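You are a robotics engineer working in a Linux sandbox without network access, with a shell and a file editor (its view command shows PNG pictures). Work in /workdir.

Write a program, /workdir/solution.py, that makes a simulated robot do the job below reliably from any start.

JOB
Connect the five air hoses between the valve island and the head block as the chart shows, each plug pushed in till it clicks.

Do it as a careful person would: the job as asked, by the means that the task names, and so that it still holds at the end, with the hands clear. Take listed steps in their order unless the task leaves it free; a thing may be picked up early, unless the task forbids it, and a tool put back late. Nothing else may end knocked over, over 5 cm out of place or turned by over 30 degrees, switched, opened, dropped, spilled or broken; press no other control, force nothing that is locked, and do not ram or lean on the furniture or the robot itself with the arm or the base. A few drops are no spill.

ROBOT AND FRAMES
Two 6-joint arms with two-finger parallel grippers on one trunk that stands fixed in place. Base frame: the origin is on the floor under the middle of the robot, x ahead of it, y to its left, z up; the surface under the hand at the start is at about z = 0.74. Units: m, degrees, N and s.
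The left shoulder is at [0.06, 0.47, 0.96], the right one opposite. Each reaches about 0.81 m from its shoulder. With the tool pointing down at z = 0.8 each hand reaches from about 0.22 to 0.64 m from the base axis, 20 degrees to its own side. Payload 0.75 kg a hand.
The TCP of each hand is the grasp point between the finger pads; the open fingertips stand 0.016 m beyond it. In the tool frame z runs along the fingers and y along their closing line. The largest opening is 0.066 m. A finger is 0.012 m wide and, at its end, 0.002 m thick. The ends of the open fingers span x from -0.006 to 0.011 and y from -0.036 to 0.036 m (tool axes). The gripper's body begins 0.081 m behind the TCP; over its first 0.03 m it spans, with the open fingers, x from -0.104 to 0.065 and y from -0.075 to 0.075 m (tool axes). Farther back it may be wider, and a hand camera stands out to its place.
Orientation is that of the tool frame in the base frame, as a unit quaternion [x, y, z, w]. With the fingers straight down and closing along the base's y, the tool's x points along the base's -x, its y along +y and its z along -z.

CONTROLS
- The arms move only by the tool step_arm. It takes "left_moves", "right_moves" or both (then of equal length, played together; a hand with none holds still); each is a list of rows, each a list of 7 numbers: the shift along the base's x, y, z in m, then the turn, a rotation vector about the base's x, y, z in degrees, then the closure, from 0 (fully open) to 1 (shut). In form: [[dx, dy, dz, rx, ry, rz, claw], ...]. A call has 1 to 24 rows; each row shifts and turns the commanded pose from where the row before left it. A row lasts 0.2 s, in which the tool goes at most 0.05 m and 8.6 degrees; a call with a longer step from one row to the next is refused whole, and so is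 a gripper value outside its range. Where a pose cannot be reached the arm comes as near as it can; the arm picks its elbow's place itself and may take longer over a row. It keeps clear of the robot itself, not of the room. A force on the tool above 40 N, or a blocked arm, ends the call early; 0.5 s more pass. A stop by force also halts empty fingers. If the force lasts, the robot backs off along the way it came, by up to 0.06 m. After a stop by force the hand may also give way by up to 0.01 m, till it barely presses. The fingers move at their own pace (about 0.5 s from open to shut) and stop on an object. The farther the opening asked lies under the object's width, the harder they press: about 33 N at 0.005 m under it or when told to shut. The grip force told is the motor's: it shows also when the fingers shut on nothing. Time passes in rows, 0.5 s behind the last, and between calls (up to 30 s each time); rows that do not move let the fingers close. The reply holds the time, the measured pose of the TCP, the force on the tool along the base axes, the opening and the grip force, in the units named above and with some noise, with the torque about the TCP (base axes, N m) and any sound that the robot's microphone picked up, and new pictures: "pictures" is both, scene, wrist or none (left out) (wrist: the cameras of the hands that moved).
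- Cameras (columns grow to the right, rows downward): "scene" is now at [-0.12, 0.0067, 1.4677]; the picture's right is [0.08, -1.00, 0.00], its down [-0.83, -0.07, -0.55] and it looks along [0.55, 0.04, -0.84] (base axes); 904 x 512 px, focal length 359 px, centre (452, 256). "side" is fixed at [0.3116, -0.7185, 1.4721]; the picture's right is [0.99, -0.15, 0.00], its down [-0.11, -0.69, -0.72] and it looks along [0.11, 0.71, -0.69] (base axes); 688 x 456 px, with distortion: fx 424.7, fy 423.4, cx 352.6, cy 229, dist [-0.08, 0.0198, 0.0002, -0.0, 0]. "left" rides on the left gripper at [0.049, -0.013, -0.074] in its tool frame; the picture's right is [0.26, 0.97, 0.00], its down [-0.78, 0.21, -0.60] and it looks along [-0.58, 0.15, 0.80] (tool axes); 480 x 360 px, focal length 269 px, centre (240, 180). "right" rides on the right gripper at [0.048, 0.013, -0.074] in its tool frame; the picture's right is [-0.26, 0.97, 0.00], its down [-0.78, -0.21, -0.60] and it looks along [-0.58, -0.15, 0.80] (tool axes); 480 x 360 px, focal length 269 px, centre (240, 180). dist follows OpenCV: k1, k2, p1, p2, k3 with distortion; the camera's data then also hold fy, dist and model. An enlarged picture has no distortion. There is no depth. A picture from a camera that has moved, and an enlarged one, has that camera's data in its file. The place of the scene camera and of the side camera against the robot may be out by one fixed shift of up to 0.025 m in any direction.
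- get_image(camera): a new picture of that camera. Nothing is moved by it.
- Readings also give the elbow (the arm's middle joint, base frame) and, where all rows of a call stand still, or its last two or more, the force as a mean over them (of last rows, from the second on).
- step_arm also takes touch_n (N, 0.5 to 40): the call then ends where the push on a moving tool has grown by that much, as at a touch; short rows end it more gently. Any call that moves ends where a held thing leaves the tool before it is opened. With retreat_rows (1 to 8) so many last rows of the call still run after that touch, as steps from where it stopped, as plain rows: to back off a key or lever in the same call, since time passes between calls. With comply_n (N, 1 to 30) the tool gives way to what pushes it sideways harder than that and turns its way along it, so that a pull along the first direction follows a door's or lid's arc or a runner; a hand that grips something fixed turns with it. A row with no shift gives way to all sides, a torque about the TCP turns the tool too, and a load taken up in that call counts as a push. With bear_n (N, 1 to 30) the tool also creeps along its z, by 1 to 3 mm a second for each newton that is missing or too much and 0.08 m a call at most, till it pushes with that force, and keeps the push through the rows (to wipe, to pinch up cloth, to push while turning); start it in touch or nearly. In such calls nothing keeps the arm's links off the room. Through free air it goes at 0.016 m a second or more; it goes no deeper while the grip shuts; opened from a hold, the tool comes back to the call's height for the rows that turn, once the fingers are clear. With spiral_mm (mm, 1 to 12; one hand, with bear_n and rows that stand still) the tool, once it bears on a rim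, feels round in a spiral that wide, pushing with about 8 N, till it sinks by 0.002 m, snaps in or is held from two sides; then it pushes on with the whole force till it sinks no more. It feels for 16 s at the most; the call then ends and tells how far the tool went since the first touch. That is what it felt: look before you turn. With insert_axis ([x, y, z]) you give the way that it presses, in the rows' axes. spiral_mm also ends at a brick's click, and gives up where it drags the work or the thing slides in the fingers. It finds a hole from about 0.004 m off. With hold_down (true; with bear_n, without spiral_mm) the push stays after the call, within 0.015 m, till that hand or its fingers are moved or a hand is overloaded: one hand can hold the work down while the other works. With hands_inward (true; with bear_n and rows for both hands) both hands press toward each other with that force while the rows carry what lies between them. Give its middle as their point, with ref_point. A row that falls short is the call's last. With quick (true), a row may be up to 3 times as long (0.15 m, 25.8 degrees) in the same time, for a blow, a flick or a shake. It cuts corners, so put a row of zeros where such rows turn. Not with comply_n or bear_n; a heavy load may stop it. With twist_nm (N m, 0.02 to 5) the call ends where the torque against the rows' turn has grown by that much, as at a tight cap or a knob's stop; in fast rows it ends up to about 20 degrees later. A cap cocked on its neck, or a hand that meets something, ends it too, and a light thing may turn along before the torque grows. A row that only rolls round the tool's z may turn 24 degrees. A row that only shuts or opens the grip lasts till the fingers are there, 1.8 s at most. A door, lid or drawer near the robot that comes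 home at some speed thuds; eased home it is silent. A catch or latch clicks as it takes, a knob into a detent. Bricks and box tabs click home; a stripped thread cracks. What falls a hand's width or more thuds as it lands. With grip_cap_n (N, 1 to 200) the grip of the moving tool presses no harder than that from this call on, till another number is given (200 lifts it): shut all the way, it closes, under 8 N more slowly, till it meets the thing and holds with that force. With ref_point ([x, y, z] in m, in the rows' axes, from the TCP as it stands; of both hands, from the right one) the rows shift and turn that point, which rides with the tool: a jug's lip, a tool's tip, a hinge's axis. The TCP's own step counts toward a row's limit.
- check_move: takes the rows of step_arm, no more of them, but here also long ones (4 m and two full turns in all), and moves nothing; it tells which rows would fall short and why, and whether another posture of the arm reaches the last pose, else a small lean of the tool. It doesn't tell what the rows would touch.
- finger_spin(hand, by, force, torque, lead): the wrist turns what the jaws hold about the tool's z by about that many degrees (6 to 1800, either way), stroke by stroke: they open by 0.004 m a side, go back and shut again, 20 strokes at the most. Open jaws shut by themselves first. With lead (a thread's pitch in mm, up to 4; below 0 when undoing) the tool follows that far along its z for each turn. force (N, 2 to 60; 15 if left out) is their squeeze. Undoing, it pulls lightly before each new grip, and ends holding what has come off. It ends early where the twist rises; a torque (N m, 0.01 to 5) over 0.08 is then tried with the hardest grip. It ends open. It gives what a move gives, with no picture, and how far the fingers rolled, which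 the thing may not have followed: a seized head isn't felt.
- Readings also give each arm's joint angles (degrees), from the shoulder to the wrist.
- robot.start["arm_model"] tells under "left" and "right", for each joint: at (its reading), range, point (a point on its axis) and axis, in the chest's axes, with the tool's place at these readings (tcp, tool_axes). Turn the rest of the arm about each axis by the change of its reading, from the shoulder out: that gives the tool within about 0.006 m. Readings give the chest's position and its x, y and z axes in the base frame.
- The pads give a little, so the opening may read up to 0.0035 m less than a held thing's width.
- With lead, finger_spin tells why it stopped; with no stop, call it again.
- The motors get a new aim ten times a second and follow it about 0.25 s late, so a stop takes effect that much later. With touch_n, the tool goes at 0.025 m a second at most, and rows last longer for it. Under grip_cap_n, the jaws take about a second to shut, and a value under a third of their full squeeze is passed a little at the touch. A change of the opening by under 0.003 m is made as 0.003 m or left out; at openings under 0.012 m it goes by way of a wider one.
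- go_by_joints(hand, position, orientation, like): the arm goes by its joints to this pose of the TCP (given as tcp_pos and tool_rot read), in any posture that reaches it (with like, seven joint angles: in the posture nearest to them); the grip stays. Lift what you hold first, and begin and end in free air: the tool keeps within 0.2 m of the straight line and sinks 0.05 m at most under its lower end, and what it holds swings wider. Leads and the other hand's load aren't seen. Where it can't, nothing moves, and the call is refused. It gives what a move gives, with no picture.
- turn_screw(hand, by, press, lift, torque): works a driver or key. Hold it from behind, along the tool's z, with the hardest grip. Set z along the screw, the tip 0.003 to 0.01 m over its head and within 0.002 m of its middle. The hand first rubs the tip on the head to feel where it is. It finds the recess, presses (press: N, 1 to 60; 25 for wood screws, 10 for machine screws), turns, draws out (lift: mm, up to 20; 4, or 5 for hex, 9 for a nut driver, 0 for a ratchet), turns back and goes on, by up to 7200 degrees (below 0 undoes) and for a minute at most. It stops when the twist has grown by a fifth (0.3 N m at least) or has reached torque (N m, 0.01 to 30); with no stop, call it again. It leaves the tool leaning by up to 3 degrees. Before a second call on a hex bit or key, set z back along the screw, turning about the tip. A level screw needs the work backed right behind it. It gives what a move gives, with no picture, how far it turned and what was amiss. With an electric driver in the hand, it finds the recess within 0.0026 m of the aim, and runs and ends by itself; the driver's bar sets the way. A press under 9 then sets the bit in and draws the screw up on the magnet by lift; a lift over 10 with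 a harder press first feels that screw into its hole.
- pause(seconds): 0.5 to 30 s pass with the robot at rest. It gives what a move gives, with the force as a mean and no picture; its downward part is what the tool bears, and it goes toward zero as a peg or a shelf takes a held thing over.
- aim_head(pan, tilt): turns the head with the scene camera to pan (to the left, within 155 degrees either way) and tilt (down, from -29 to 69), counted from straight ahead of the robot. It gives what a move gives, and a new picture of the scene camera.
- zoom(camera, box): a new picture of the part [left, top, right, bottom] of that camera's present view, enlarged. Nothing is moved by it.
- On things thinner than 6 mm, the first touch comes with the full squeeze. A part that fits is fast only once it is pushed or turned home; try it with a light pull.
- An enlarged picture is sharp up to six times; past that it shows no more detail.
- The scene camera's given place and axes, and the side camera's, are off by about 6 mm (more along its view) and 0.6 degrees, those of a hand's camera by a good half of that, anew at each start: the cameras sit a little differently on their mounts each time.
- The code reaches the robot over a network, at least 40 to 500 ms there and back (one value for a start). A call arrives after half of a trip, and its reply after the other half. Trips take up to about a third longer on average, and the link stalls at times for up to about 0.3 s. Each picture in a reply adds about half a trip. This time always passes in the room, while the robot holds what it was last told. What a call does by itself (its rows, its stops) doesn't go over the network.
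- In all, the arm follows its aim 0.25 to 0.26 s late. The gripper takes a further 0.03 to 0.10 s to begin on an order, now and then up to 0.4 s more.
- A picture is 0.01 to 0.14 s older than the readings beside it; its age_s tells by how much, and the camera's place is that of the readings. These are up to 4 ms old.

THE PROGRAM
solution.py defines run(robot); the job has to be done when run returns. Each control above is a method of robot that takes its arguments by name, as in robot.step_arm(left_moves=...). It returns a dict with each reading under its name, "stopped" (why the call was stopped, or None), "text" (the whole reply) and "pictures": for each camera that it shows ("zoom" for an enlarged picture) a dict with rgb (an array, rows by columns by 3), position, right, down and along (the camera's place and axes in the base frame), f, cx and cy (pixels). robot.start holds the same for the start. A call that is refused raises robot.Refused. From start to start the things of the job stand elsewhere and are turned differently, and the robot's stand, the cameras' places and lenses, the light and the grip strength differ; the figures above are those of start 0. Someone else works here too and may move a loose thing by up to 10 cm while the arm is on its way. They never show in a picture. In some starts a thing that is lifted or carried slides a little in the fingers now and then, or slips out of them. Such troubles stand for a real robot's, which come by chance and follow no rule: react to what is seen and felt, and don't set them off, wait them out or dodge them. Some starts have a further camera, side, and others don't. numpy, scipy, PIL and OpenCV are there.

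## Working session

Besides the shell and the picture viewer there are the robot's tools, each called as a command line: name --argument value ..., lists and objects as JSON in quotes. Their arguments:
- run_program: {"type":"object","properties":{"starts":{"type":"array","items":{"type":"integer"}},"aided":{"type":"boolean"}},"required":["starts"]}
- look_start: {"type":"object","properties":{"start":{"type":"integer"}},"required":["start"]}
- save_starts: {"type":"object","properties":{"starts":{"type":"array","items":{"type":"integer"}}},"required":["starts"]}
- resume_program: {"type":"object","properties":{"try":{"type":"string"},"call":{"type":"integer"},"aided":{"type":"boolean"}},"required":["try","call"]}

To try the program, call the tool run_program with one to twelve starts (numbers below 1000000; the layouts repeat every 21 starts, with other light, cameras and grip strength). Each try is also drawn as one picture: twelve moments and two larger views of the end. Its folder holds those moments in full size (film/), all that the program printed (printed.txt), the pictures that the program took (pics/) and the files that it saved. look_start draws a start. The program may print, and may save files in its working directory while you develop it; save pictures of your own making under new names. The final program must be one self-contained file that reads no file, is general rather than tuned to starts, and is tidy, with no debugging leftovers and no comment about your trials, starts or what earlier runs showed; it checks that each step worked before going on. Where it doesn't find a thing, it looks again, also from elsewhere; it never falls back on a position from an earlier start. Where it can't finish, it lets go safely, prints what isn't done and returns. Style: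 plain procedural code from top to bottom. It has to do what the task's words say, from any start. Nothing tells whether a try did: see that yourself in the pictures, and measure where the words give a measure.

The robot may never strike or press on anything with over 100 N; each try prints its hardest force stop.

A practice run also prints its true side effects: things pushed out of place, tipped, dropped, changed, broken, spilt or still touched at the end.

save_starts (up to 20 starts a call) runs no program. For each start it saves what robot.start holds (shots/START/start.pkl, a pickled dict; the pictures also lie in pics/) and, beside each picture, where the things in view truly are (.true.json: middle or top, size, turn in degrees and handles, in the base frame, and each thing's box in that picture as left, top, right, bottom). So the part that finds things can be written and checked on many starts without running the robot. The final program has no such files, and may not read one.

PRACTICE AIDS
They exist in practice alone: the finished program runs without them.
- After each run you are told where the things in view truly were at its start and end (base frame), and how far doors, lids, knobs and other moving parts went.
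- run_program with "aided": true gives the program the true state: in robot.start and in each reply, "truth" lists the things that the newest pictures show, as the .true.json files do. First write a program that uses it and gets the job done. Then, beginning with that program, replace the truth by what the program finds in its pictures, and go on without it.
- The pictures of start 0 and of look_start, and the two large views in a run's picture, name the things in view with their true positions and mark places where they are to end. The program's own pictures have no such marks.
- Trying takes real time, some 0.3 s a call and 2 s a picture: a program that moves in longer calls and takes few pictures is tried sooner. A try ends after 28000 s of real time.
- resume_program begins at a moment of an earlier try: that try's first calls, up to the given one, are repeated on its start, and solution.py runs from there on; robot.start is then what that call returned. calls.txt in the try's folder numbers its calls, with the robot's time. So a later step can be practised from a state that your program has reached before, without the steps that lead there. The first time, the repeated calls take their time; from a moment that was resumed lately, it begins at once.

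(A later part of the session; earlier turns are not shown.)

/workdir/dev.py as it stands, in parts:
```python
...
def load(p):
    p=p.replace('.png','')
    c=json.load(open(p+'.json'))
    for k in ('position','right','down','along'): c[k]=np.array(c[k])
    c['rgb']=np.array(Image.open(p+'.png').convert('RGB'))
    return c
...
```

```bash
cd /workdir; cat > base_exp.py <<'E'
import numpy as np, pickle, cv2
from scipy.spatial.transform import Rotation as Rot
np.set_printoptions(precision=4,suppress=True,linewidth=200)
LOG=[]
def call(robot,name,tag='',**kw):
    r=getattr(robot,name)(**kw)
    d={k:v for k,v in r.items() if k!='pictures'}
    d['pics']=r.get('pictures',{}); d['tag']=tag; d['n']=len(LOG); d['call']=(name,kw)
    LOG.append(d)
    return r
def dump(): pickle.dump(LOG,open('log.pkl','wb'))
JOINTS=[0,1,3,4,5,6]
PLAY=np.radians([0.3,0.75,0.55,0.2,0.1,0.3])
def rv(M): return Rot.from_matrix(M).as_rotvec()
def rm(v): return Rot.from_rotvec(v).as_matrix()
def make_arm(start,side,cur=None):
    m=start['arm_model'][side]
    ax=np.array(m['axis'])[JOINTS]; o=np.array(start['chest position'])
    arm=dict(side=side,at=np.radians(np.array(m['at'])[JOINTS]),pt=np.array(m['point'])[JOINTS]+o,ax=ax/np.linalg.norm(ax,axis=1)[:,None],
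      tcp=np.array(m['tcp'])+o,rot=Rot.from_matrix(np.array(m['tool_axes']).T).as_matrix(),slack=np.zeros(6),claw=0.)
    read(arm,start); return arm
def fk(arm,q):
    M=np.eye(3);t=np.zeros(3);A=[];P=[]
    for j in range(6):
        a=M@arm['ax'][j];p=M@arm['pt'][j]+t;A.append(a);P.append(p)
        Q=rm(a*(q[j]-arm['at'][j]));M=Q@M;t=Q@(t-p)+p
    p=M@arm['tcp']+t;A=np.array(A)
    return p,M@arm['rot'],np.vstack([np.cross(A,p-np.array(P)).T,A.T])
def ik(arm,p,R,q):
    q=np.array(q,float)
    for i in range(40):
        p1,R1,J=fk(arm,q)
        d=np.linalg.solve(J.T@J+1e-7*np.eye(6),J.T@np.r_[p-p1,rv(R@R1.T)])
        q+=d/max(1,np.abs(d).max()/0.2)
        if np.abs(d).max()<1e-6:break
    return q
def read(arm,r):
    s=arm['side']
    arm['p']=np.array(r[s+'_tcp_pos']);arm['R']=Rot.from_quat(r[s+'_tool_rot']).as_matrix()
    arm['q']=ik(arm,arm['p'],arm['R'],np.radians(np.array(r[s+'_joint angles'])[JOINTS]))
    arm['F']=np.array(r[s+'_wrist_force']);arm['w']=r[s+'_gripper_width'];arm['r']=r
def trot(yaw,tilt): return (Rot.from_euler('z',yaw,degrees=True)*Rot.from_euler('y',180-tilt,degrees=True)).as_matrix()
def send(robot,arm,rows,tag='',pictures='none',**kw):
    rows=[[float(x) for x in r] for r in rows]
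    while rows:
        r=call(robot,'step_arm',tag,**{arm['side']+'_moves':rows[:24]},pictures=pictures if len(rows)<=24 else 'none',**kw);rows=rows[24:]
        read(arm,r)
        if r['stopped']: print('STOP',r['stopped']);break
    return r
def move(robot,arm,p,R,speed=0.035,still=1,tag='',**kw):
    q0=arm['q'];p0=arm['p'];R0=arm['R']
    tw=np.r_[p-p0,rv(R@R0.T)]
    n=int(max(1,np.ceil(np.linalg.norm(tw[:3])/speed),np.ceil(np.linalg.norm(tw[3:])/np.radians(7))))
    qs=[q0];s=arm['slack'].copy();pc,Rc,_=fk(arm,q0+s);rows=[];c0=q0+s
    for i in range(1,n+1):
        q=ik(arm,p0+tw[:3]*i/n,rm(tw[3:]*i/n)@R0,qs[-1]);dq=q-qs[-1];qs.append(q)
        k=np.clip(np.abs(dq)/np.radians(0.04),0,1); s=s+k*(np.sign(dq)*PLAY-s)
        p1,R1,_=fk(arm,q+s); d=np.r_[p1-pc,np.degrees(rv(R1@Rc.T))];pc,Rc=p1,R1
        m=int(np.ceil(max(np.linalg.norm(d[:3])/0.049,np.linalg.norm(d[3:])/8.4,1e-3)))
        rows+=[[*(d/m),arm['claw']]]*m
    rows+=[[0]*6+[arm['claw']]]*still
    r=send(robot,arm,rows,tag,**kw)
    got=arm['q']-q0
    left=np.clip(q+s-arm['q'],-PLAY,PLAY)
    arm['slack']=np.where(np.abs(got)>np.radians(0.12),np.where(n>1,s,np.sign(got)*PLAY),left)
    print(len(LOG)-1,tag,'n',n,'err',np.round((arm['p']-p)*1000,1),np.degrees(rv(arm['R']@R.T)).round(1),'dq',np.degrees(q-q0).round(2),'qerr',np.degrees(arm['q']-q).round(2),'F',arm['F'])
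    return r
def settle(robot,arm,p,R,tol=0.0007,tries=4,**kw):
    for i in range(tries):
        move(robot,arm,p,R,**kw)
        if np.linalg.norm(arm['p']-p)<tol:break
def ray(c,u,v):
    d=c['along']+c['right']*(u-c['cx'])/c['f']+c['down']*(v-c['cy'])/c['f']
    return d/np.linalg.norm(d)
def proj(c,p):
    q=np.asarray(p)-c['position'];z=q@c['along']
    return np.stack([c['cx']+c['f']*(q@c['right'])/z,c['cy']+c['f']*(q@c['down'])/z],-1)
def grip(robot,arm,claw,tag='',**kw):
    arm['claw']=claw
    return send(robot,arm,[[0]*6+[claw]]*3,tag,**kw)
E
cat base_exp.py > solution.py; cat >> solution.py <<'E'
def blob(c,p):
    g=c['rgb'].astype(float); m=((g[...,0]>1.6*g[...,1])&(g[...,0]>40)).astype(np.uint8)
    k=int(c['f']*0.007/np.linalg.norm(p-c['position']))
    m=cv2.morphologyEx(m,cv2.MORPH_OPEN,cv2.getStructuringElement(cv2.MORPH_ELLIPSE,(k,k)))
    n,l,st,ce=cv2.connectedComponentsWithStats(m)
    if n<2: return p
    i=1+np.argmin(np.linalg.norm(ce[1:]-proj(c,p),axis=1)); d=ray(c,*ce[i])
    return c['position']+d*(p[2]-c['position'][2])/d[2]
def run(robot):
    LOG.append(dict(robot.start,n=0,tag='start'))
    A={s:make_arm(robot.start,s) for s in ('left','right')}
    move(robot,A['right'],np.array([.28,-.36,1.0]),trot(0,0))
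    rng=np.random.default_rng(0)
    for side,P,yaw,off,port in (('left',[.379,.11,.7475],86,[.0065,0,.016],[.528,.1874,.778]),('right',[.428,-.40,.7475],-81,[.0065,-.007,.016],[.53,-.102,.778])):
        arm=A[side];P=np.array(P);off=np.array(off)
        if side=='left':
            c=np.array([.46,.1,.83])
            for i in range(10): settle(robot,arm,c+rng.normal(size=3)*.004,trot(0,20),tol=.0004,tag='test')
        R=trot(yaw,20);arm['claw']=0.5
        ax=np.array([np.cos(np.radians(yaw)),np.sin(np.radians(yaw)),0])
        move(robot,arm,P+[0,0,.15]-R@off,R)
        for hgt in (.06,.025):
            settle(robot,arm,P+[0,0,hgt]-R@off,R,tol=.002,tag='hover')
            r=call(robot,'get_image','hover',camera=side)
            P=blob(r['pictures'][side],P);print('plug',P)
            call(robot,'zoom','hover',camera=side,box=[150,20,330,155])
        G=P-ax*.004
        for hgt in (.012,.006,.002,-.002,-.005,-.008,-.011,-.014):
            move(robot,arm,G+[0,0,hgt]-R@off,R,tag='down',still=2)
            if arm['p'][2]-(G+[0,0,hgt]-R@off)[2]>.004: break
        call(robot,'get_image','down',camera=side)
        r=grip(robot,arm,1.,'close',pictures='wrist');print(r['text'],[t for t in r['truth'] if t['name']=='red plug'])
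        move(robot,arm,arm['p']+[0,0,.06],R,speed=.015,tag='lift',pictures='wrist')
        call(robot,'zoom','held',camera=side,box=[150,70,330,205])
        R=trot(0,20);port=np.array(port)-({'left':[.0015,.014,0],'right':[.009,.009,-.004]}[side])
        settle(robot,arm,port+[-.06,0,.0]-R@[.003,0,.009],R,tol=.001,tag='pre')
        r=call(robot,'get_image','pre',camera=side);print([t for t in r['truth'] if t['name']=='red plug'])
        call(robot,'zoom','pre',camera=side,box=[150,100,330,235])
        call(robot,'get_image','pre',camera='scene')
        c=robot.start['pictures']['side'];u,v=proj(c,arm['p']+[.02,0,0])
        call(robot,'zoom','pre',camera='side',box=[u-57,v-38,u+57,v+38])
    dump()
E
cat > lg.py <<'E'
import pickle,sys
from PIL import Image
def log(run):
    import glob
    return pickle.load(open(glob.glob(f'runs/{run}*/log.pkl')[0],'rb'))
def mont(ims,cols=3,w=520,out='view/a.png',gam=0.75):
    import numpy as np
    ims=[Image.fromarray((255*(i/255.)**gam).astype('uint8')) for i in ims]
    ims=[i.resize((w,int(i.height*w/i.width)),Image.LANCZOS) for i in ims]
    h=max(i.height for i in ims)
    W=Image.new('RGB',(cols*w,h*((len(ims)+cols-1)//cols)))
    for k,i in enumerate(ims): W.paste(i,((k%cols)*w,(k//cols)*h))
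    W.save(out)
E
```

```text
(no output)
```

run_program --starts '[0]' --aided true

```text
start 0: the program ran to its end; ended at 130 s after 96 calls; force stops 0; side effects: ah red a is still touched; picture: runs/004_start0/film.png
truly, at the start (base frame, m): red hose middle [0.395, -0.145, 0.743]; red plug middle [0.379, 0.11, 0.747], turned -4.0 degrees; red plug middle [0.428, -0.4, 0.747], turned 9.0 degrees; blue hose middle [0.485, 0.017, 0.743]; blue plug middle [0.542, 0.267, 0.747], turned -13.0 degrees; blue plug middle [0.43, -0.234, 0.747], turned -18.0 degrees; yellow hose middle [0.243, 0.028, 0.743]; yellow plug middle [0.246, 0.285, 0.747], turned -1.0 degrees; yellow plug middle [0.239, -0.228, 0.747], turned -1.0 degrees; green hose middle [0.431, -0.064, 0.743]; green plug middle [0.384, 0.189, 0.747], turned 8.0 degrees; green plug middle [0.488, -0.314, 0.747], turned 13.0 degrees; black hose middle [0.334, 0.021, 0.743]; black plug middle [0.372, 0.275, 0.747], turned -16.0 degrees; black plug middle [0.298, -0.233, 0.747], turned -9.0 degrees
truly, at the end (base frame, m): red hose middle [0.389, -0.018, 0.747]; red plug middle [0.473, 0.173, 0.776], turned -75.0 degrees; red plug middle [0.406, -0.27, 0.747], turned 8.0 degrees; blue hose middle [0.485, 0.017, 0.743]; blue plug middle [0.542, 0.267, 0.747], turned -13.0 degrees; blue plug middle [0.43, -0.234, 0.747], turned -18.0 degrees; yellow hose middle [0.243, 0.028, 0.743]; yellow plug middle [0.246, 0.285, 0.747], turned -1.0 degrees; yellow plug middle [0.239, -0.228, 0.747], turned -1.0 degrees; green hose middle [0.427, -0.063, 0.743]; green plug middle [0.386, 0.191, 0.747], turned 5.0 degrees; green plug middle [0.488, -0.313, 0.747], turned 15.0 degrees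; black hose middle [0.334, 0.021, 0.743]; black plug middle [0.372, 0.275, 0.747], turned -16.0 degrees; black plug middle [0.298, -0.233, 0.747], turned -9.0 degrees; splitter cube middle [0.505, -0.39, 0.752], turned -90.0 degrees
 0.3 -0.4  0.4] dq [-0.05  0.17  0.6  -0.24 -0.75  0.11] qerr [ 0.02 -0.28  0.05  0.03 -0.39 -0.29] F [2.5 3.3 7.4]
84 down n 1 err [1.9 1.1 4.3] [ 0.2 -0.5 -0.4] dq [-0.02  0.74 -0.08 -0.23  0.01  0.57] qerr [ 0.04 -0.58 -0.15  0.19  0.28  0.24] F [-7.9 -0.4 15.9]
t: 117.0
left_tcp_pos: [0.4675, 0.1686, 0.7899]
left_tool_rot: [0.0, 0.985, -0.005, 0.174]
left_wrist_force: [-0.4, 0.7, 0.4]
left_mean force: [-1.08, 0.81, -0.06]
left_torque: [-0.02, -0.04, 0.05]
left_gripper_width: 0.0127
left_gripper_force: 33.3
left_joint angles: [41.5, 35.4, 0.0, 94.6, -21.8, 36.3, 57.5]
left_elbow: [0.2269, 0.3229, 1.17]
right_tcp_pos: [0.4338, -0.3949, 0.758]
right_tool_rot: [0.643, 0.745, -0.115, 0.134]
right_wrist_force: [-7.5, 0.3, 17.7]
right_mean force: [-8.51, -0.04, 16.97]
right_torque: [0.11, 0.19, 0.02]
right_gripper_width: 0.0
right_gripper_force: 25.5
right_joint angles: [21.5, 31.7, 0.0, 110.9, -28.2, 45.7, 124.4]
right_elbow: [0.254, -0.3931, 1.1839]
right joints allow a turn about the tool's z of: [50.0, -300.0]
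chest position: [-0.0003, 0.0003, 0.9599]
chest axes: [[1.0, 0.0, 0.0004], [0.0, 1.0, -0.0002], [-0.0004, 0.0002, 1.0]]
head pan, tilt: [4.4, 56.7] [{'name': 'red plug', 'centre': [0.473, 0.173, 0.776], 'size': [0.015, 0.015, 0.044], 'yaw': -74.0, 'tilt': 97, 'foot_top_z': [0.763, 0.788]}, {'name': 'red plug', 'centre': [0.406, -0.27, 0.747], 'size': [0.015, 0.015, 0.044], 'yaw': 8.0, 'tilt': 90, 'foot_top_z': [0.737, 0.757]}]
87 lift n 5 err [-0.3 -0.6 -4.9] [ 0.7  0.1 -0.2] dq [-0.14 -8.64 -0.41  3.67  7.77 -6.13] qerr [-0.43  0.43  0.29  0.56 -1.07 -0.31] F [ 0.   1.1 -4.1]
89 pre n 12 err [-1.2 -6.1 -8.3] [ 0.2  1.  -0.1] dq [ 26.2   17.28 -27.32   2.76  -8.56 -57.  ] qerr [-0.72  0.23  1.21  1.05 -1.24 -0.95] F [-5.2 -5.6  2. ]
90 pre n 1 err [2.5 1.6 2.8] [-0.4 -0.   0.4] dq [ 0.72 -0.23 -1.21 -1.05  1.24  0.95] qerr [-0.    0.26 -1.14  0.1   1.03 -0.81] F [-1.3 -1.6 -1.7]
91 pre n 1 err [-2.2 -1.6 -3.4] [-0.2  0.1 -0.4] dq [ 0.   -0.26  1.14 -0.1  -1.03  0.81] qerr [ 0.12  0.08  0.61 -0.39 -0.32  0.87] F [ 5.   6.4 -3.1]
92 pre n 1 err [1.  3.7 3.5] [0.3 0.1 0.2] dq [-0.12 -0.08 -0.61  0.39  0.32 -0.87] qerr [ 0.09  0.03 -0.9   0.64  0.56 -0.64] F [-0.5  1.8 -3.2]
[{'name': 'red plug', 'centre': [0.473, 0.173, 0.776], 'size': [0.015, 0.015, 0.044], 'yaw': -75.0, 'tilt': 97, 'foot_top_z': [0.763, 0.788]}, {'name': 'red plug', 'centre': [0.406, -0.27, 0.747], 'size': [0.015, 0.015, 0.044], 'yaw': 8.0, 'tilt': 90, 'foot_top_z': [0.737, 0.757]}]
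```

```bash
cd /workdir; cut -c1-175 runs/004*/printed.txt | grep -v "^right_\|^chest\|^head" | head -100
```

```text
1  n 8 err [-3.7 -0.4  4.4] [ 0.9  0.2 -0.1] dq [-33.84 -35.02  54.59   0.09 -20.68 -33.6 ] qerr [-0.45 -1.   -0.02  0.94  0.83 -0.52] F [4.5 2.9 1.8]
2 test n 7 err [-3.3  2.1 -3.6] [ 0.5  0.5 -0.1] dq [ -3.45  22.63  -2.87 -19.26 -32.93   7.69] qerr [ 0.08  0.01  0.62  0.14  0.07 -0.17] F [-5.   5.9  1.6]
3 test n 1 err [ 1.2  0.9 -1.2] [-0.1 -0.4 -0. ] dq [-0.08 -0.01 -0.62 -0.14 -0.07  0.17] qerr [-0.09 -0.03  0.41 -0.45 -0.69  0.32] F [-2.8  4.   0.6]
4 test n 1 err [-1.2 -1.1 -0.3] [-0.2  0.3  0.1] dq [ 0.09  0.03 -0.41  0.45  0.69 -0.32] qerr [ 0.05  0.01 -0.04  0.47  0.02 -0.11] F [-5.3  5.7  0.7]
5 test n 1 err [-0.9  2.7 -2.9] [ 0.2  0.3 -0.1] dq [-0.05 -0.01  0.04 -0.47 -0.02  0.11] qerr [-0.16 -0.02  0.58  0.08 -0.24 -0.22] F [ 3.2 -3.8  0.1]
6 test n 1 err [ 0.8 -2.3  2.3] [ 0.  -0.3 -0.1] dq [ 0.29  0.33 -0.92 -0.1   0.31  0.35] qerr [ 0.18  0.1  -0.6  -0.2   0.36  0.06] F [-4.7  6.4  1.2]
7 test n 1 err [-0.8  1.3 -1.2] [0.1 0.1 0. ] dq [-0.18 -0.1   0.6   0.2  -0.36 -0.06] qerr [-0.02 -0.09  0.41 -0.07 -0.18  0.09] F [ 6.3 -8.2 -4.1]
8 test n 1 err [ 1.3 -1.1  1.4] [-0.1 -0.1  0.1] dq [ 0.02  0.09 -0.41  0.07  0.18 -0.09] qerr [-0.01  0.08 -0.41 -0.01  0.15  0.05] F [-4.2  5.7  2.2]
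9 test n 1 err [-1.2  0.5 -1.8] [0.  0.3 0. ] dq [ 0.01 -0.08  0.41  0.01 -0.15 -0.05] qerr [-0.02  0.04  0.25  0.26 -0.12 -0.12] F [ 6.  -6.5 -2.6]
10 test n 1 err [ 1.   2.6 -0.3] [ 0.  -0.  -0.2] dq [-0.84  0.15  0.31 -0.27 -0.84 -0.5 ] qerr [-0.29 -0.22  0.49 -0.02 -0.39 -0.42] F [ 1.3 -2.2  2. ]
11 test n 1 err [ 1.  -3.1  2.1] [-0.2 -0.3  0.2] dq [ 0.29  0.22 -0.49  0.02  0.39  0.42] qerr [ 0.21  0.21 -0.78 -0.16  0.39  0.4 ] F [-5.5  7.2  1.6]
12 test n 1 err [-1.9  0.9 -2.4] [0.4 0.3 0.3] dq [-0.21 -0.21  0.78  0.16 -0.39 -0.4 ] qerr [ 0.14  0.19  0.08 -0.1   0.36  0.42] F [ 5.8 -7.7 -3.5]
13 test n 1 err [ 2.  -0.5  2.1] [-0.8  0.1 -0. ] dq [-0.14 -0.19 -0.08  0.1  -0.36 -0.42] qerr [-0.36 -0.22 -0.05  0.79 -0.46 -0.67] F [ 0.6 -1.8 -3.1]
14 test n 1 err [-3.7 -0.8 -1.6] [ 0.8 -0.2 -0.3] dq [ 1.73 -0.45  0.67 -1.09  0.91  2.13] qerr [ 0.59  0.06  0.28 -0.8   0.3   0.59] F [ 5.2 -5.7 -3.2]
15 test n 1 err [ 4.5 -0.1  3.2] [-0.6 -0.1  0.2] dq [-0.59 -0.06 -0.28  0.8  -0.3  -0.59] qerr [-0.47 -0.04 -0.58  0.45 -0.06 -0.45] F [-0.8  0.8 -3.9]
16 test n 1 err [-4.2  2.  -4.6] [ 0.6  0.1 -0.1] dq [ 0.47  0.04  0.58 -0.45  0.06  0.45] qerr [ 0.34 -0.05  1.07 -0.62 -0.37  0.66] F [ 0.9 -1.7  2. ]
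17 test n 1 err [ 1.8 -1.   1.5] [-0.1 -0.   0.1] dq [-0.34  0.05 -1.07  0.62  0.37 -0.66] qerr [-0.09  0.14 -0.59  0.17  0.3  -0.17] F [-6.1  5.9  1. ]
18 test n 1 err [-0.2  1.6  0.2] [-0.1  0.2 -0.1] dq [ 0.34 -0.34  2.09 -0.6  -1.45  1.02] qerr [-0.19 -0.26  0.39  0.31 -0.21 -0.44] F [ 5.6 -4.8 -2.6]
19 test n 1 err [ 0.9 -0.7  1.9] [ 0.1 -0.1  0.1] dq [ 0.19  0.26 -0.39 -0.31  0.21  0.44] qerr [ 0.05  0.04 -0.44 -0.15  0.44  0.14] F [-4.6  6.1  1.8]
20 test n 1 err [-1.5  0.4 -1.7] [0.  0.2 0. ] dq [-0.05 -0.04  0.44  0.15 -0.44 -0.14] qerr [ 0.05 -0.    0.33  0.11 -0.2   0.06] F [ 4.2 -7.5 -3.4]
21 test n 1 err [ 2.1 -0.3  2.9] [-0.2 -0.   0.2] dq [-0.05  0.   -0.33 -0.11  0.2  -0.06] qerr [-0.17 -0.04 -0.54  0.22  0.42 -0.21] F [-1.5  0.5 -2.5]
22 test n 1 err [-1.2 -0.   0.3] [ 0.1 -0.2 -0.3] dq [-0.29  0.59 -1.29  0.26  0.66 -0.87] qerr [ 0.14 -0.23  0.42 -0.24 -0.28 -0.01] F [-3.7  6.5  1. ]
23 test n 1 err [ 0.6 -0.2 -1. ] [0.1 0.2 0.1] dq [-0.14  0.23 -0.42  0.24  0.28  0.01] qerr [-0.06  0.32 -0.42  0.17  0.29 -0.09] F [-5.2  5.9  1.4]
24 test n 1 err [-1.3  0.1 -2.5] [-0.1  0.1 -0.1] dq [ 0.06 -0.32  0.42 -0.17 -0.29  0.09] qerr [ 0.05  0.04  0.45  0.02 -0.53  0.06] F [ 7.1 -7.3 -2.5]
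25 test n 1 err [ 1.8 -1.   3. ] [ 0.  -0.1 -0.2] dq [-0.05 -0.04 -0.45 -0.02  0.53 -0.06] qerr [-0.05  0.01 -0.63  0.04  0.45 -0.46] F [ 2.5 -3.4 -4.3]
26 test n 1 err [-1.9  1.4 -2.6] [-0.2 -0.   0.2] dq [-0.83 -0.38  1.15  0.12 -0.86 -0.44] qerr [ 0.05 -0.21  0.96 -0.22 -0.78  0.62] F [ 6.2 -6.9 -2.9]
27 test n 1 err [ 0.7 -1.3  1.4] [ 0.2  0.2 -0.4] dq [-0.05  0.21 -0.96  0.22  0.78 -0.62] qerr [-0.    0.18 -0.69  0.33  0.61 -0.81] F [-6.8  5.4  1.1]
28 test n 1 err [ 0.3  1.2 -0.9] [ 0.4 -0.1 -0.4] dq [ 0.   -0.18  0.69 -0.33 -0.61  0.81] qerr [-0.01  0.03  0.17 -0.4  -0.05 -0.2 ] F [ 6.7 -7.  -2.8]
29 test n 1 err [ 0.3 -0.6  0.8] [-0.3  0.1  0.5] dq [ 0.01 -0.03 -0.17  0.4   0.05  0.2 ] qerr [-0.03 -0.01 -0.18  0.23  0.1   0.37] F [ 0.  -0.6 -3.1]
30 test n 1 err [-0.6 -0.9 -0.6] [-0.1 -0.   0.1] dq [ 0.24  1.19 -2.46  0.12  1.33 -0.78] qerr [ 0.1   0.06  0.03 -0.02 -0.15  0.27] F [-4.6  5.3  1.6]
31 test n 1 err [0.5 1.1 0.3] [ 0.1  0.2 -0.1] dq [-0.1  -0.06 -0.03  0.02  0.15 -0.27] qerr [-0.15 -0.01 -0.1   0.21  0.23 -0.43] F [-1.  -0.5 -3.1]
32 test n 1 err [ 0.3  0.9 -0.3] [ 0.2 -0.4 -0.1] dq [ 0.15  0.01  0.1  -0.21 -0.23  0.43] qerr [ 0.07 -0.06  0.29 -0.65 -0.22  0.38] F [ 6.2 -5.7 -1.7]
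33 test n 1 err [ 0.  -0.8  1. ] [-0.2  0.1  0.1] dq [-0.07  0.06 -0.29  0.65  0.22 -0.38] qerr [-0.01 -0.05 -0.14  0.28  0.04 -0.08] F [-3.8  4.2  0.4]
34 test n 1 err [-0.4  0.5 -0.8] [ 0.1  0.2 -0.3] dq [-0.06 -0.17  1.49 -0.57 -1.13  0.49] qerr [-0.07 -0.01  0.16  0.23 -0.11 -0.52] F [ 5.9 -6.6 -1.6]
35 test n 1 err [ 0.9 -1.5  2.8] [ 0.1 -0.2  0.4] dq [ 0.07  0.01 -0.16 -0.23  0.11  0.52] qerr [ 0.13  0.07 -0.69 -0.16  0.68  0.39] F [-1.5  2.7 -1.4]
36 test n 1 err [-0.6  1.6 -2.8] [-0.2  0.2  0.1] dq [-0.13 -0.07  0.69  0.16 -0.68 -0.39] qerr [-0.18 -0.06  0.67  0.22 -0.71 -0.01] F [ 4.2 -6.1 -3.6]
37 test n 1 err [ 1.  -1.2  1.1] [-0.1 -0.3 -0.4] dq [ 0.18  0.06 -0.67 -0.22  0.71  0.01] qerr [ 0.04  0.01 -0.18 -0.16 -0.12 -0.22] F [-5.   6.5  1. ]
38 test n 1 err [-0.2  0.7 -2.1] [0.3 0.2 0.1] dq [ 0.76 -0.95  1.11 -0.02  0.36  1.09] qerr [-0.    0.28 -0.13 -0.05  0.24  0.01] F [ 6.5 -6.4 -2.5]
39 test n 1 err [-0.5  0.   0.7] [-0.1 -0.   0.1] dq [ 0.   -0.28  0.13  0.05 -0.24 -0.01] qerr [ 0.03 -0.18  0.2   0.01 -0.1   0.16] F [ 6.4 -7.  -2.5]
40 test n 1 err [ 0.2 -0.7  1. ] [ 0.  -0.  -0.1] dq [-0.03  0.18 -0.2  -0.01  0.1  -0.16] qerr [ 0.04 -0.   -0.2   0.02  0.17 -0.14] F [-5.2  5.4  2. ]
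41 test n 1 err [-0.7  0.8 -1.1] [ 0.1  0.1 -0.1] dq [-0.04  0.    0.2  -0.02 -0.17  0.14] qerr [ 0.   -0.03  0.27 -0.04 -0.1  -0.04] F [ 0.5 -1.   2.3]
42  n 13 err [ 3.  -4.2  4.3] [ 2.1 -0.7 -0.3] dq [  5.09   1.17 -19.38   6.74  45.24  80.65] qerr [ 0.67  2.19 -4.28 -1.74  3.42 -0.17] F [-5.2  6.9 -0.4]
43 hover n 3 err [-1.9  3.5 -1.9] [0.6 0.4 0.7] dq [ -0.67   3.81  11.13   1.69 -15.94   3.02] qerr [-0.12 -0.02  0.56  0.16  0.25  0.49] F [-0.2 -1.7  2.2]
44 hover n 1 err [ 0.7  0.9 -2.6] [-0.  -0.3 -0.2] dq [ 0.12  0.02 -0.56 -0.16 -0.25 -0.49] qerr [-0.01 -0.03  0.58 -0.31 -0.78  0.11] F [-3.6  5.2  0.6]
45 hover n 1 err [-0.3 -1.3  2.2] [ 0.1  0.2 -0.1] dq [ 0.01  0.03 -0.58  0.31  0.78 -0.11] qerr [ 0.07  0.1  -0.64  0.16  0.69 -0.22] F [-4.5  7.9  1. ]
46 hover n 1 err [-0.4  0.1 -0.4] [ 0.1  0.1 -0.2] dq [-0.07 -0.1   0.64 -0.16 -0.69  0.22] qerr [ 0.04  0.01  0.08 -0.01 -0.02 -0.14] F [ 5.8 -8.1 -2.3]
plug [0.3848 0.1075 0.7475]
49 hover n 2 err [-0.1  0.7  1.7] [-0.5 -0.3 -0.1] dq [-0.39  4.4  -1.34 -0.19 -3.11  0.55] qerr [-0.06 -0.71  0.93 -0.   -0.75  0.02] F [-5.9  7.7  1.1]
plug [0.3835 0.1066 0.7475]
52 down n 1 err [-1.8 -0.5 -1.6] [0.1 0.1 0.2] dq [ 0.51  2.66 -2.07  0.09  0.05  0.57] qerr [ 0.16  0.19 -0.01  0.1   0.06  0.36] F [-4.8  7.1  1.7]
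53 down n 1 err [ 0.   2.2 -1.2] [ 0.6  0.2 -0.2] dq [-0.16  0.45  0.02 -0.13 -0.68 -0.21] qerr [-0.07  0.19 -0.   -0.21  0.34 -0.3 ] F [-3.1  3.6  1.7]
54 down n 1 err [ 1.  -2.4  1.2] [-0.8 -0.3  0.2] dq [ 0.07  0.24 -0.01  0.19 -0.75  0.39] qerr [-0.04 -0.21 -0.03  0.24 -0.53  0.2 ] F [-0.6  1.3  2.3]
55 down n 1 err [ 0.7 -0.4  1.2] [ 0.1 -0.4 -0.1] dq [ 0.04  0.65  0.01 -0.27  0.13 -0.11] qerr [ 0.1  -0.05 -0.13 -0.35  0.11  0.15] F [-0.1  0.5  2.1]
56 down n 1 err [0.  0.6 1.8] [ 0.1  0.  -0.4] dq [-0.1   0.38  0.11  0.33 -0.41 -0.08] qerr [ 0.02 -0.25  0.15 -0.15  0.16 -0.32] F [ 3.5 -7.3  8.7]
57 down n 1 err [0.3 0.4 4.7] [-0.3  0.1  0.5] dq [-0.02  0.59 -0.18  0.13 -0.45  0.39] qerr [-0.2  -0.61  0.15  0.37  0.33  0.04] F [-5.1  6.9 11.7]
t: 80.9
left_tcp_pos: [0.3864, 0.1035, 0.7612]
left_tool_rot: [-0.678, 0.715, 0.116, 0.123]
left_wrist_force: [-5.1, 6.0, 9.9]
left_mean force: [-4.68, 5.95, 10.51]
left_torque: [-0.06, -0.13, -0.07]
left_gripper_width: 0.0127
left_gripper_force: 33.0
left_joint angles: [53.3, 53.2, 0.0, 65.1, -12.7, 77.2, 144.7]
left_elbow: [0.225, 0.2491, 1.092]
left joints allow a turn about the tool's z of: [320.0, -30.0]
60 lift n 4 err [-5.9  1.5 -9.8] [ 1.2  0.4 -0.4] dq [ 0.19 -5.69 -1.19 -0.23  7.02 -2.19] qerr [ 0.59  0.77  0.82 -0.34 -0.29  0.36] F [ 0.6 -1.4 -3.3]
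62 pre n 13 err [-2.3  2.   0.1] [0.4 2.6 0.2] dq [-12.81 -13.    30.56  -9.17 -47.58 -85.04] qerr [-0.56  0.29 -1.32  3.76  2.68 -3.7 ] F [ 5.3 -5.8 -3.1]
63 pre n 1 err [ 0.1 -1.5  0.5] [ 0.2  0.2 -0.2] dq [ 0.56 -0.29  1.32 -3.76 -2.68  3.7 ] qerr [ 0.11  0.15 -0.48  0.34  0.5  -0.49] F [ 5.8 -5.1 -4. ]
64 pre n 1 err [ 0.9  1.3 -0.6] [ 0.  -0.3 -0.2] dq [-0.11 -0.15  0.48 -0.34 -0.5   0.49] qerr [-0.13 -0.03  0.29 -0.47 -0.46  0.09] F [ 6.2 -6.  -3.7]
65 pre n 1 err [ 0.6 -2.7  1.9] [-0.5 -0.   0.1] dq [ 0.13  0.03 -0.29  0.47  0.46 -0.09] qerr [ 0.08 -0.06 -0.35  0.5   0.04 -0.11] F [-4.8  4.1  1.3]
[{'name': 'red plug', 'centre': [0.472, 0.175, 0.775], 'size': [0.015, 0.015, 0.044], 'yaw': -74.0, 'tilt': 97, 'foot_top_z': [0.763, 0.788]}, {'name': 'red plug', 'centre': [
70  n 12 err [ 0.3 -0.8 -5.3] [-1.3  0.9  0.5] dq [ -5.38  33.62 -17.28 -22.03 -10.57  84.52] qerr [ 0.34  1.21 -0.33 -0.93  0.53  0.15] F [-5.4 -1.8  0.2]
71 hover n 3 err [-3.1 -0.5  0.5] [-0.1  0.1 -0.2] dq [ -0.34   8.51   5.86  -2.31 -14.61   6.54] qerr [ 0.12 -0.41  0.61 -0.04  0.02  0.37] F [1.6 1.6 3. ]
72 hover n 1 err [1.4 0.4 0.8] [ 0.1  0.  -0.1] dq [-0.12  0.41 -0.61  0.04 -0.02 -0.37] qerr [-0.08  0.07 -0.39  0.25  0.23 -0.23] F [-5.  -0.9  0.7]
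plug [ 0.428  -0.4     0.7475]
75 hover n 2 err [-1.4 -0.5 -0.4] [ 0.2 -0.1  0.2] dq [ 0.08  4.65  1.17 -2.1  -5.21  3.21] qerr [-0.04 -0.25  0.54 -0.07 -0.49 -0.  ] F [ 0.6 -0.3  2.2]
plug [ 0.428  -0.4     0.7475]
78 down n 1 err [ 1.   0.4 -0.8] [-0.2 -0.2 -0.1] dq [ 0.62  2.22 -0.65 -0.53 -1.    1.56] qerr [ 0.1   0.25 -0.21 -0.29  0.    0.42] F [-4.5 -2.5  2.7]
79 down n 1 err [-1.2 -0.7  0.3] [ 0.1  0.1 -0.2] dq [-0.1   0.63  0.21 -0.08 -0.79  0.12] qerr [-0.09 -0.18  0.24  0.14 -0.01  0.01] F [1.6 0.5 2.2]
80 down n 1 err [2.3 0.6 0.1] [ 0.3 -0.1  0.2] dq [ 0.09  0.77 -0.25 -0.39 -0.51  0.35] qerr [-0.17  0.11 -0.38  0.29 -0.13 -0.55] F [-4.6 -1.5  3.1]
81 down n 1 err [-1.9 -1.1  0.7] [-0.3 -0.1 -0.7] dq [ 0.17  0.49  0.36 -0.55 -0.38  0.92] qerr [ 0.09 -0.21  0.34 -0.29  0.23  0.98] F [2.2 0.  1.9]
82 down n 1 err [2.3 0.9 0.2] [-0.1 -0.1 -0.2] dq [-0.09  0.66 -0.36  0.1  -0.61 -0.7 ] qerr [ 0.05  0.28 -0.63  0.04  0.38  0.17] F [-6.1 -0.9  2.6]
83 down n 1 err [1.5 1.3 1.4] [ 0.3 -0.4  0.4] dq [-0.05  0.17  0.6  -0.24 -0.75  0.11] qerr [ 0.02 -0.28  0.05  0.03 -0.39 -0.29] F [2.5 3.3 7.4]
84 down n 1 err [1.9 1.1 4.3] [ 0.2 -0.5 -0.4] dq [-0.02  0.74 -0.08 -0.23  0.01  0.57] qerr [ 0.04 -0.58 -0.15  0.19  0.28  0.24] F [-7.9 -0.4 15.9]
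t: 117.0
left_tcp_pos: [0.4675, 0.1686, 0.7899]
left_tool_rot: [0.0, 0.985, -0.005, 0.174]
left_wrist_force: [-0.4, 0.7, 0.4]
left_mean force: [-1.08, 0.81, -0.06]
left_torque: [-0.02, -0.04, 0.05]
left_gripper_width: 0.0127
left_gripper_force: 33.3
left_joint angles: [41.5, 35.4, 0.0, 94.6, -21.8, 36.3, 57.5]
left_elbow: [0.2269, 0.3229, 1.17]
right joints allow a turn about the tool's z of: [50.0, -300.0]
87 lift n 5 err [-0.3 -0.6 -4.9] [ 0.7  0.1 -0.2] dq [-0.14 -8.64 -0.41  3.67  7.77 -6.13] qerr [-0.43  0.43  0.29  0.56 -1.07 -0.31] F [ 0.   1.1 -4.1]
89 pre n 12 err [-1.2 -6.1 -8.3] [ 0.2  1.  -0.1] dq [ 26.2   17.28 -27.32   2.76  -8.56 -57.  ] qerr [-0.72  0.23  1.21  1.05 -1.24 -0.95] F [-5.2 -5.6  2. ]
90 pre n 1 err [2.5 1.6 2.8] [-0.4 -0.   0.4] dq [ 0.72 -0.23 -1.21 -1.05  1.24  0.95] qerr [-0.    0.26 -1.14  0.1   1.03 -0.81] F [-1.3 -1.6 -1.7]
91 pre n 1 err [-2.2 -1.6 -3.4] [-0.2  0.1 -0.4] dq [ 0.   -0.26  1.14 -0.1  -1.03  0.81] qerr [ 0.12  0.08  0.61 -0.39 -0.32  0.87] F [ 5.   6.4 -3.1]
```

```bash
cd /workdir; python3 -c "
from lg import *
L=log('004')
ims=[p['rgb'] for e in L[1:70] for p in e['pics'].values()]
print([(e['n'],e['tag'],k) for e in L[1:70] for k in e['pics']])
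mont(ims,4,440)
"
```

```text
[(47, 'hover', 'left'), (48, 'hover', 'zoom'), (50, 'hover', 'left'), (51, 'hover', 'zoom'), (58, 'down', 'left'), (59, 'close', 'left'), (60, 'lift', 'left'), (61, 'held', 'zoom'), (66, 'pre', 'left'), (67, 'pre', 'zoom'), (68, 'pre', 'scene'), (69, 'pre', 'zoom')]
```

View /workdir/view/a.png

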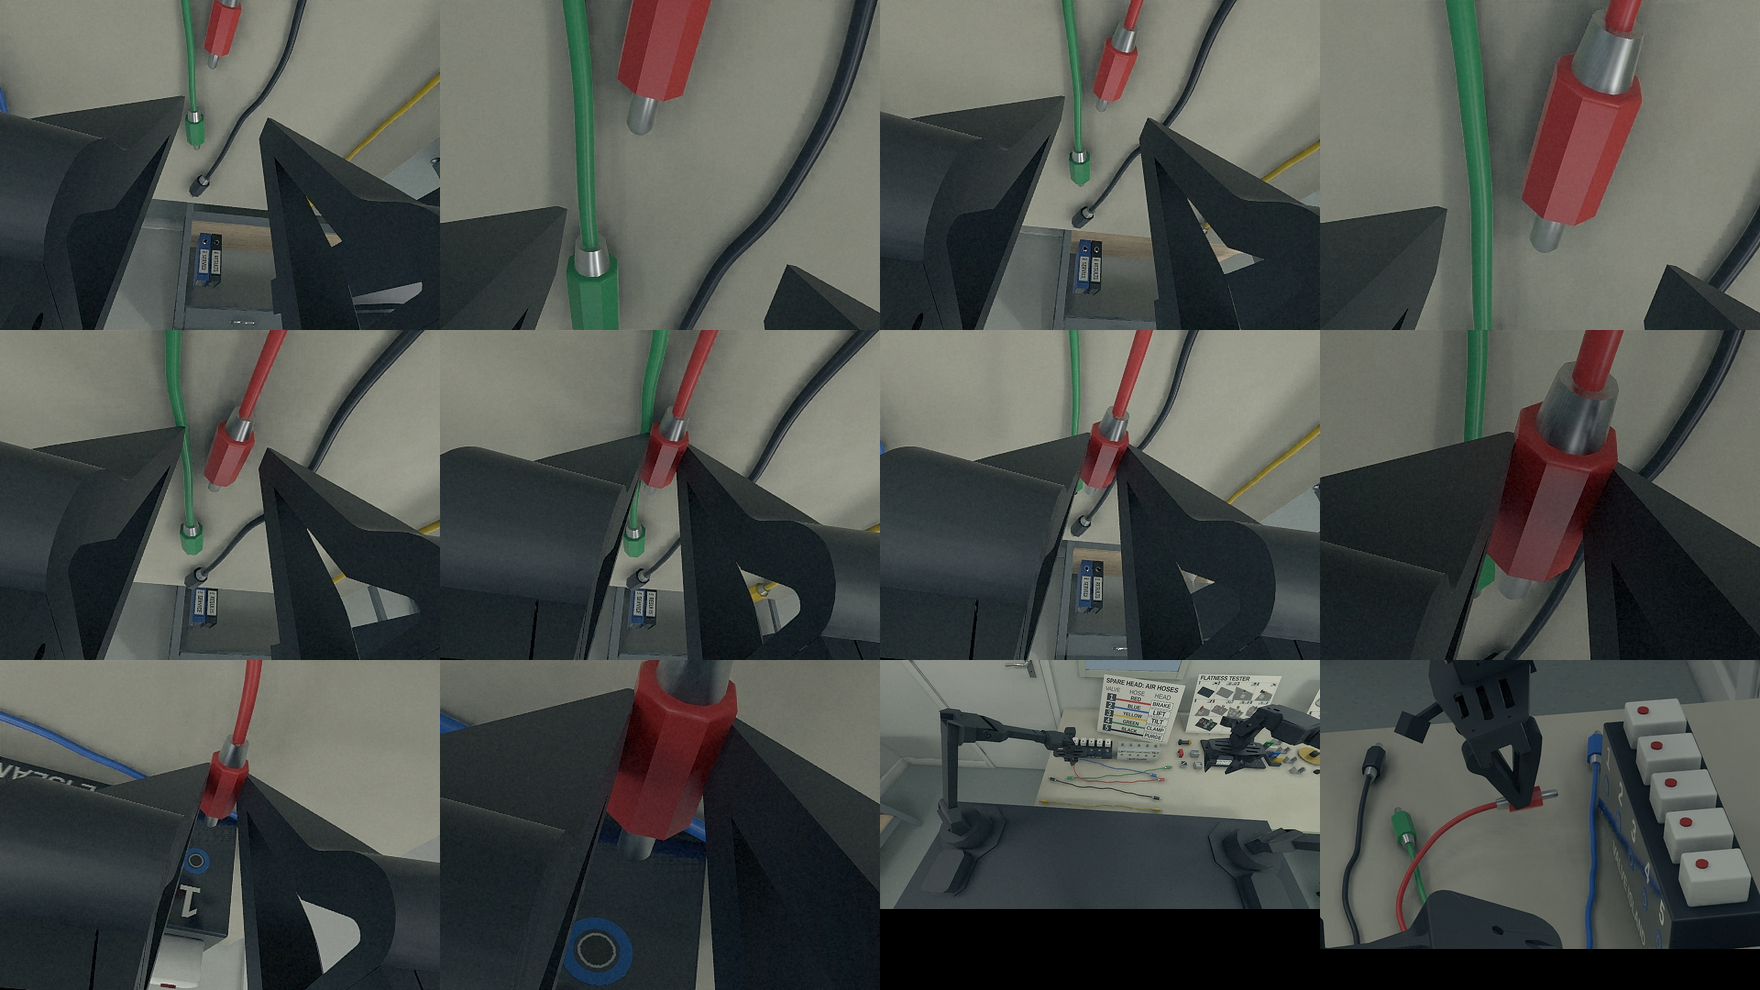

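```bash
cd /workdir; python3 -c "
from lg import *
L=log('004')
mont([L[51]['pics']['zoom']['rgb'][:,120:400],L[61]['pics']['zoom']['rgb'][:,100:380]],2,760,gam=.6)
print([t for t in L[66]['truth'] if 'red' in t['name']])
"
```

```text
[{'name': 'red hose', 'centre': [0.39, -0.018, 0.747], 'corners': [[0.404, -0.251, 0.747], [0.404, -0.251, 0.747], [0.453, 0.175, 0.773], [0.405, 0.16, 0.76]], 'top_z': 0.773}, {'name': 'red plug', 'centre': [0.472, 0.175, 0.775], 'size': [0.015, 0.015, 0.044], 'yaw': -74.0, 'tilt': 97, 'foot_top_z': [0.763, 0.788]}, {'name': 'red plug', 'centre': [0.406, -0.27, 0.747], 'size': [0.015, 0.015, 0.044], 'yaw': 8.0, 'tilt': 90, 'foot_top_z': [0.737, 0.757]}]
```

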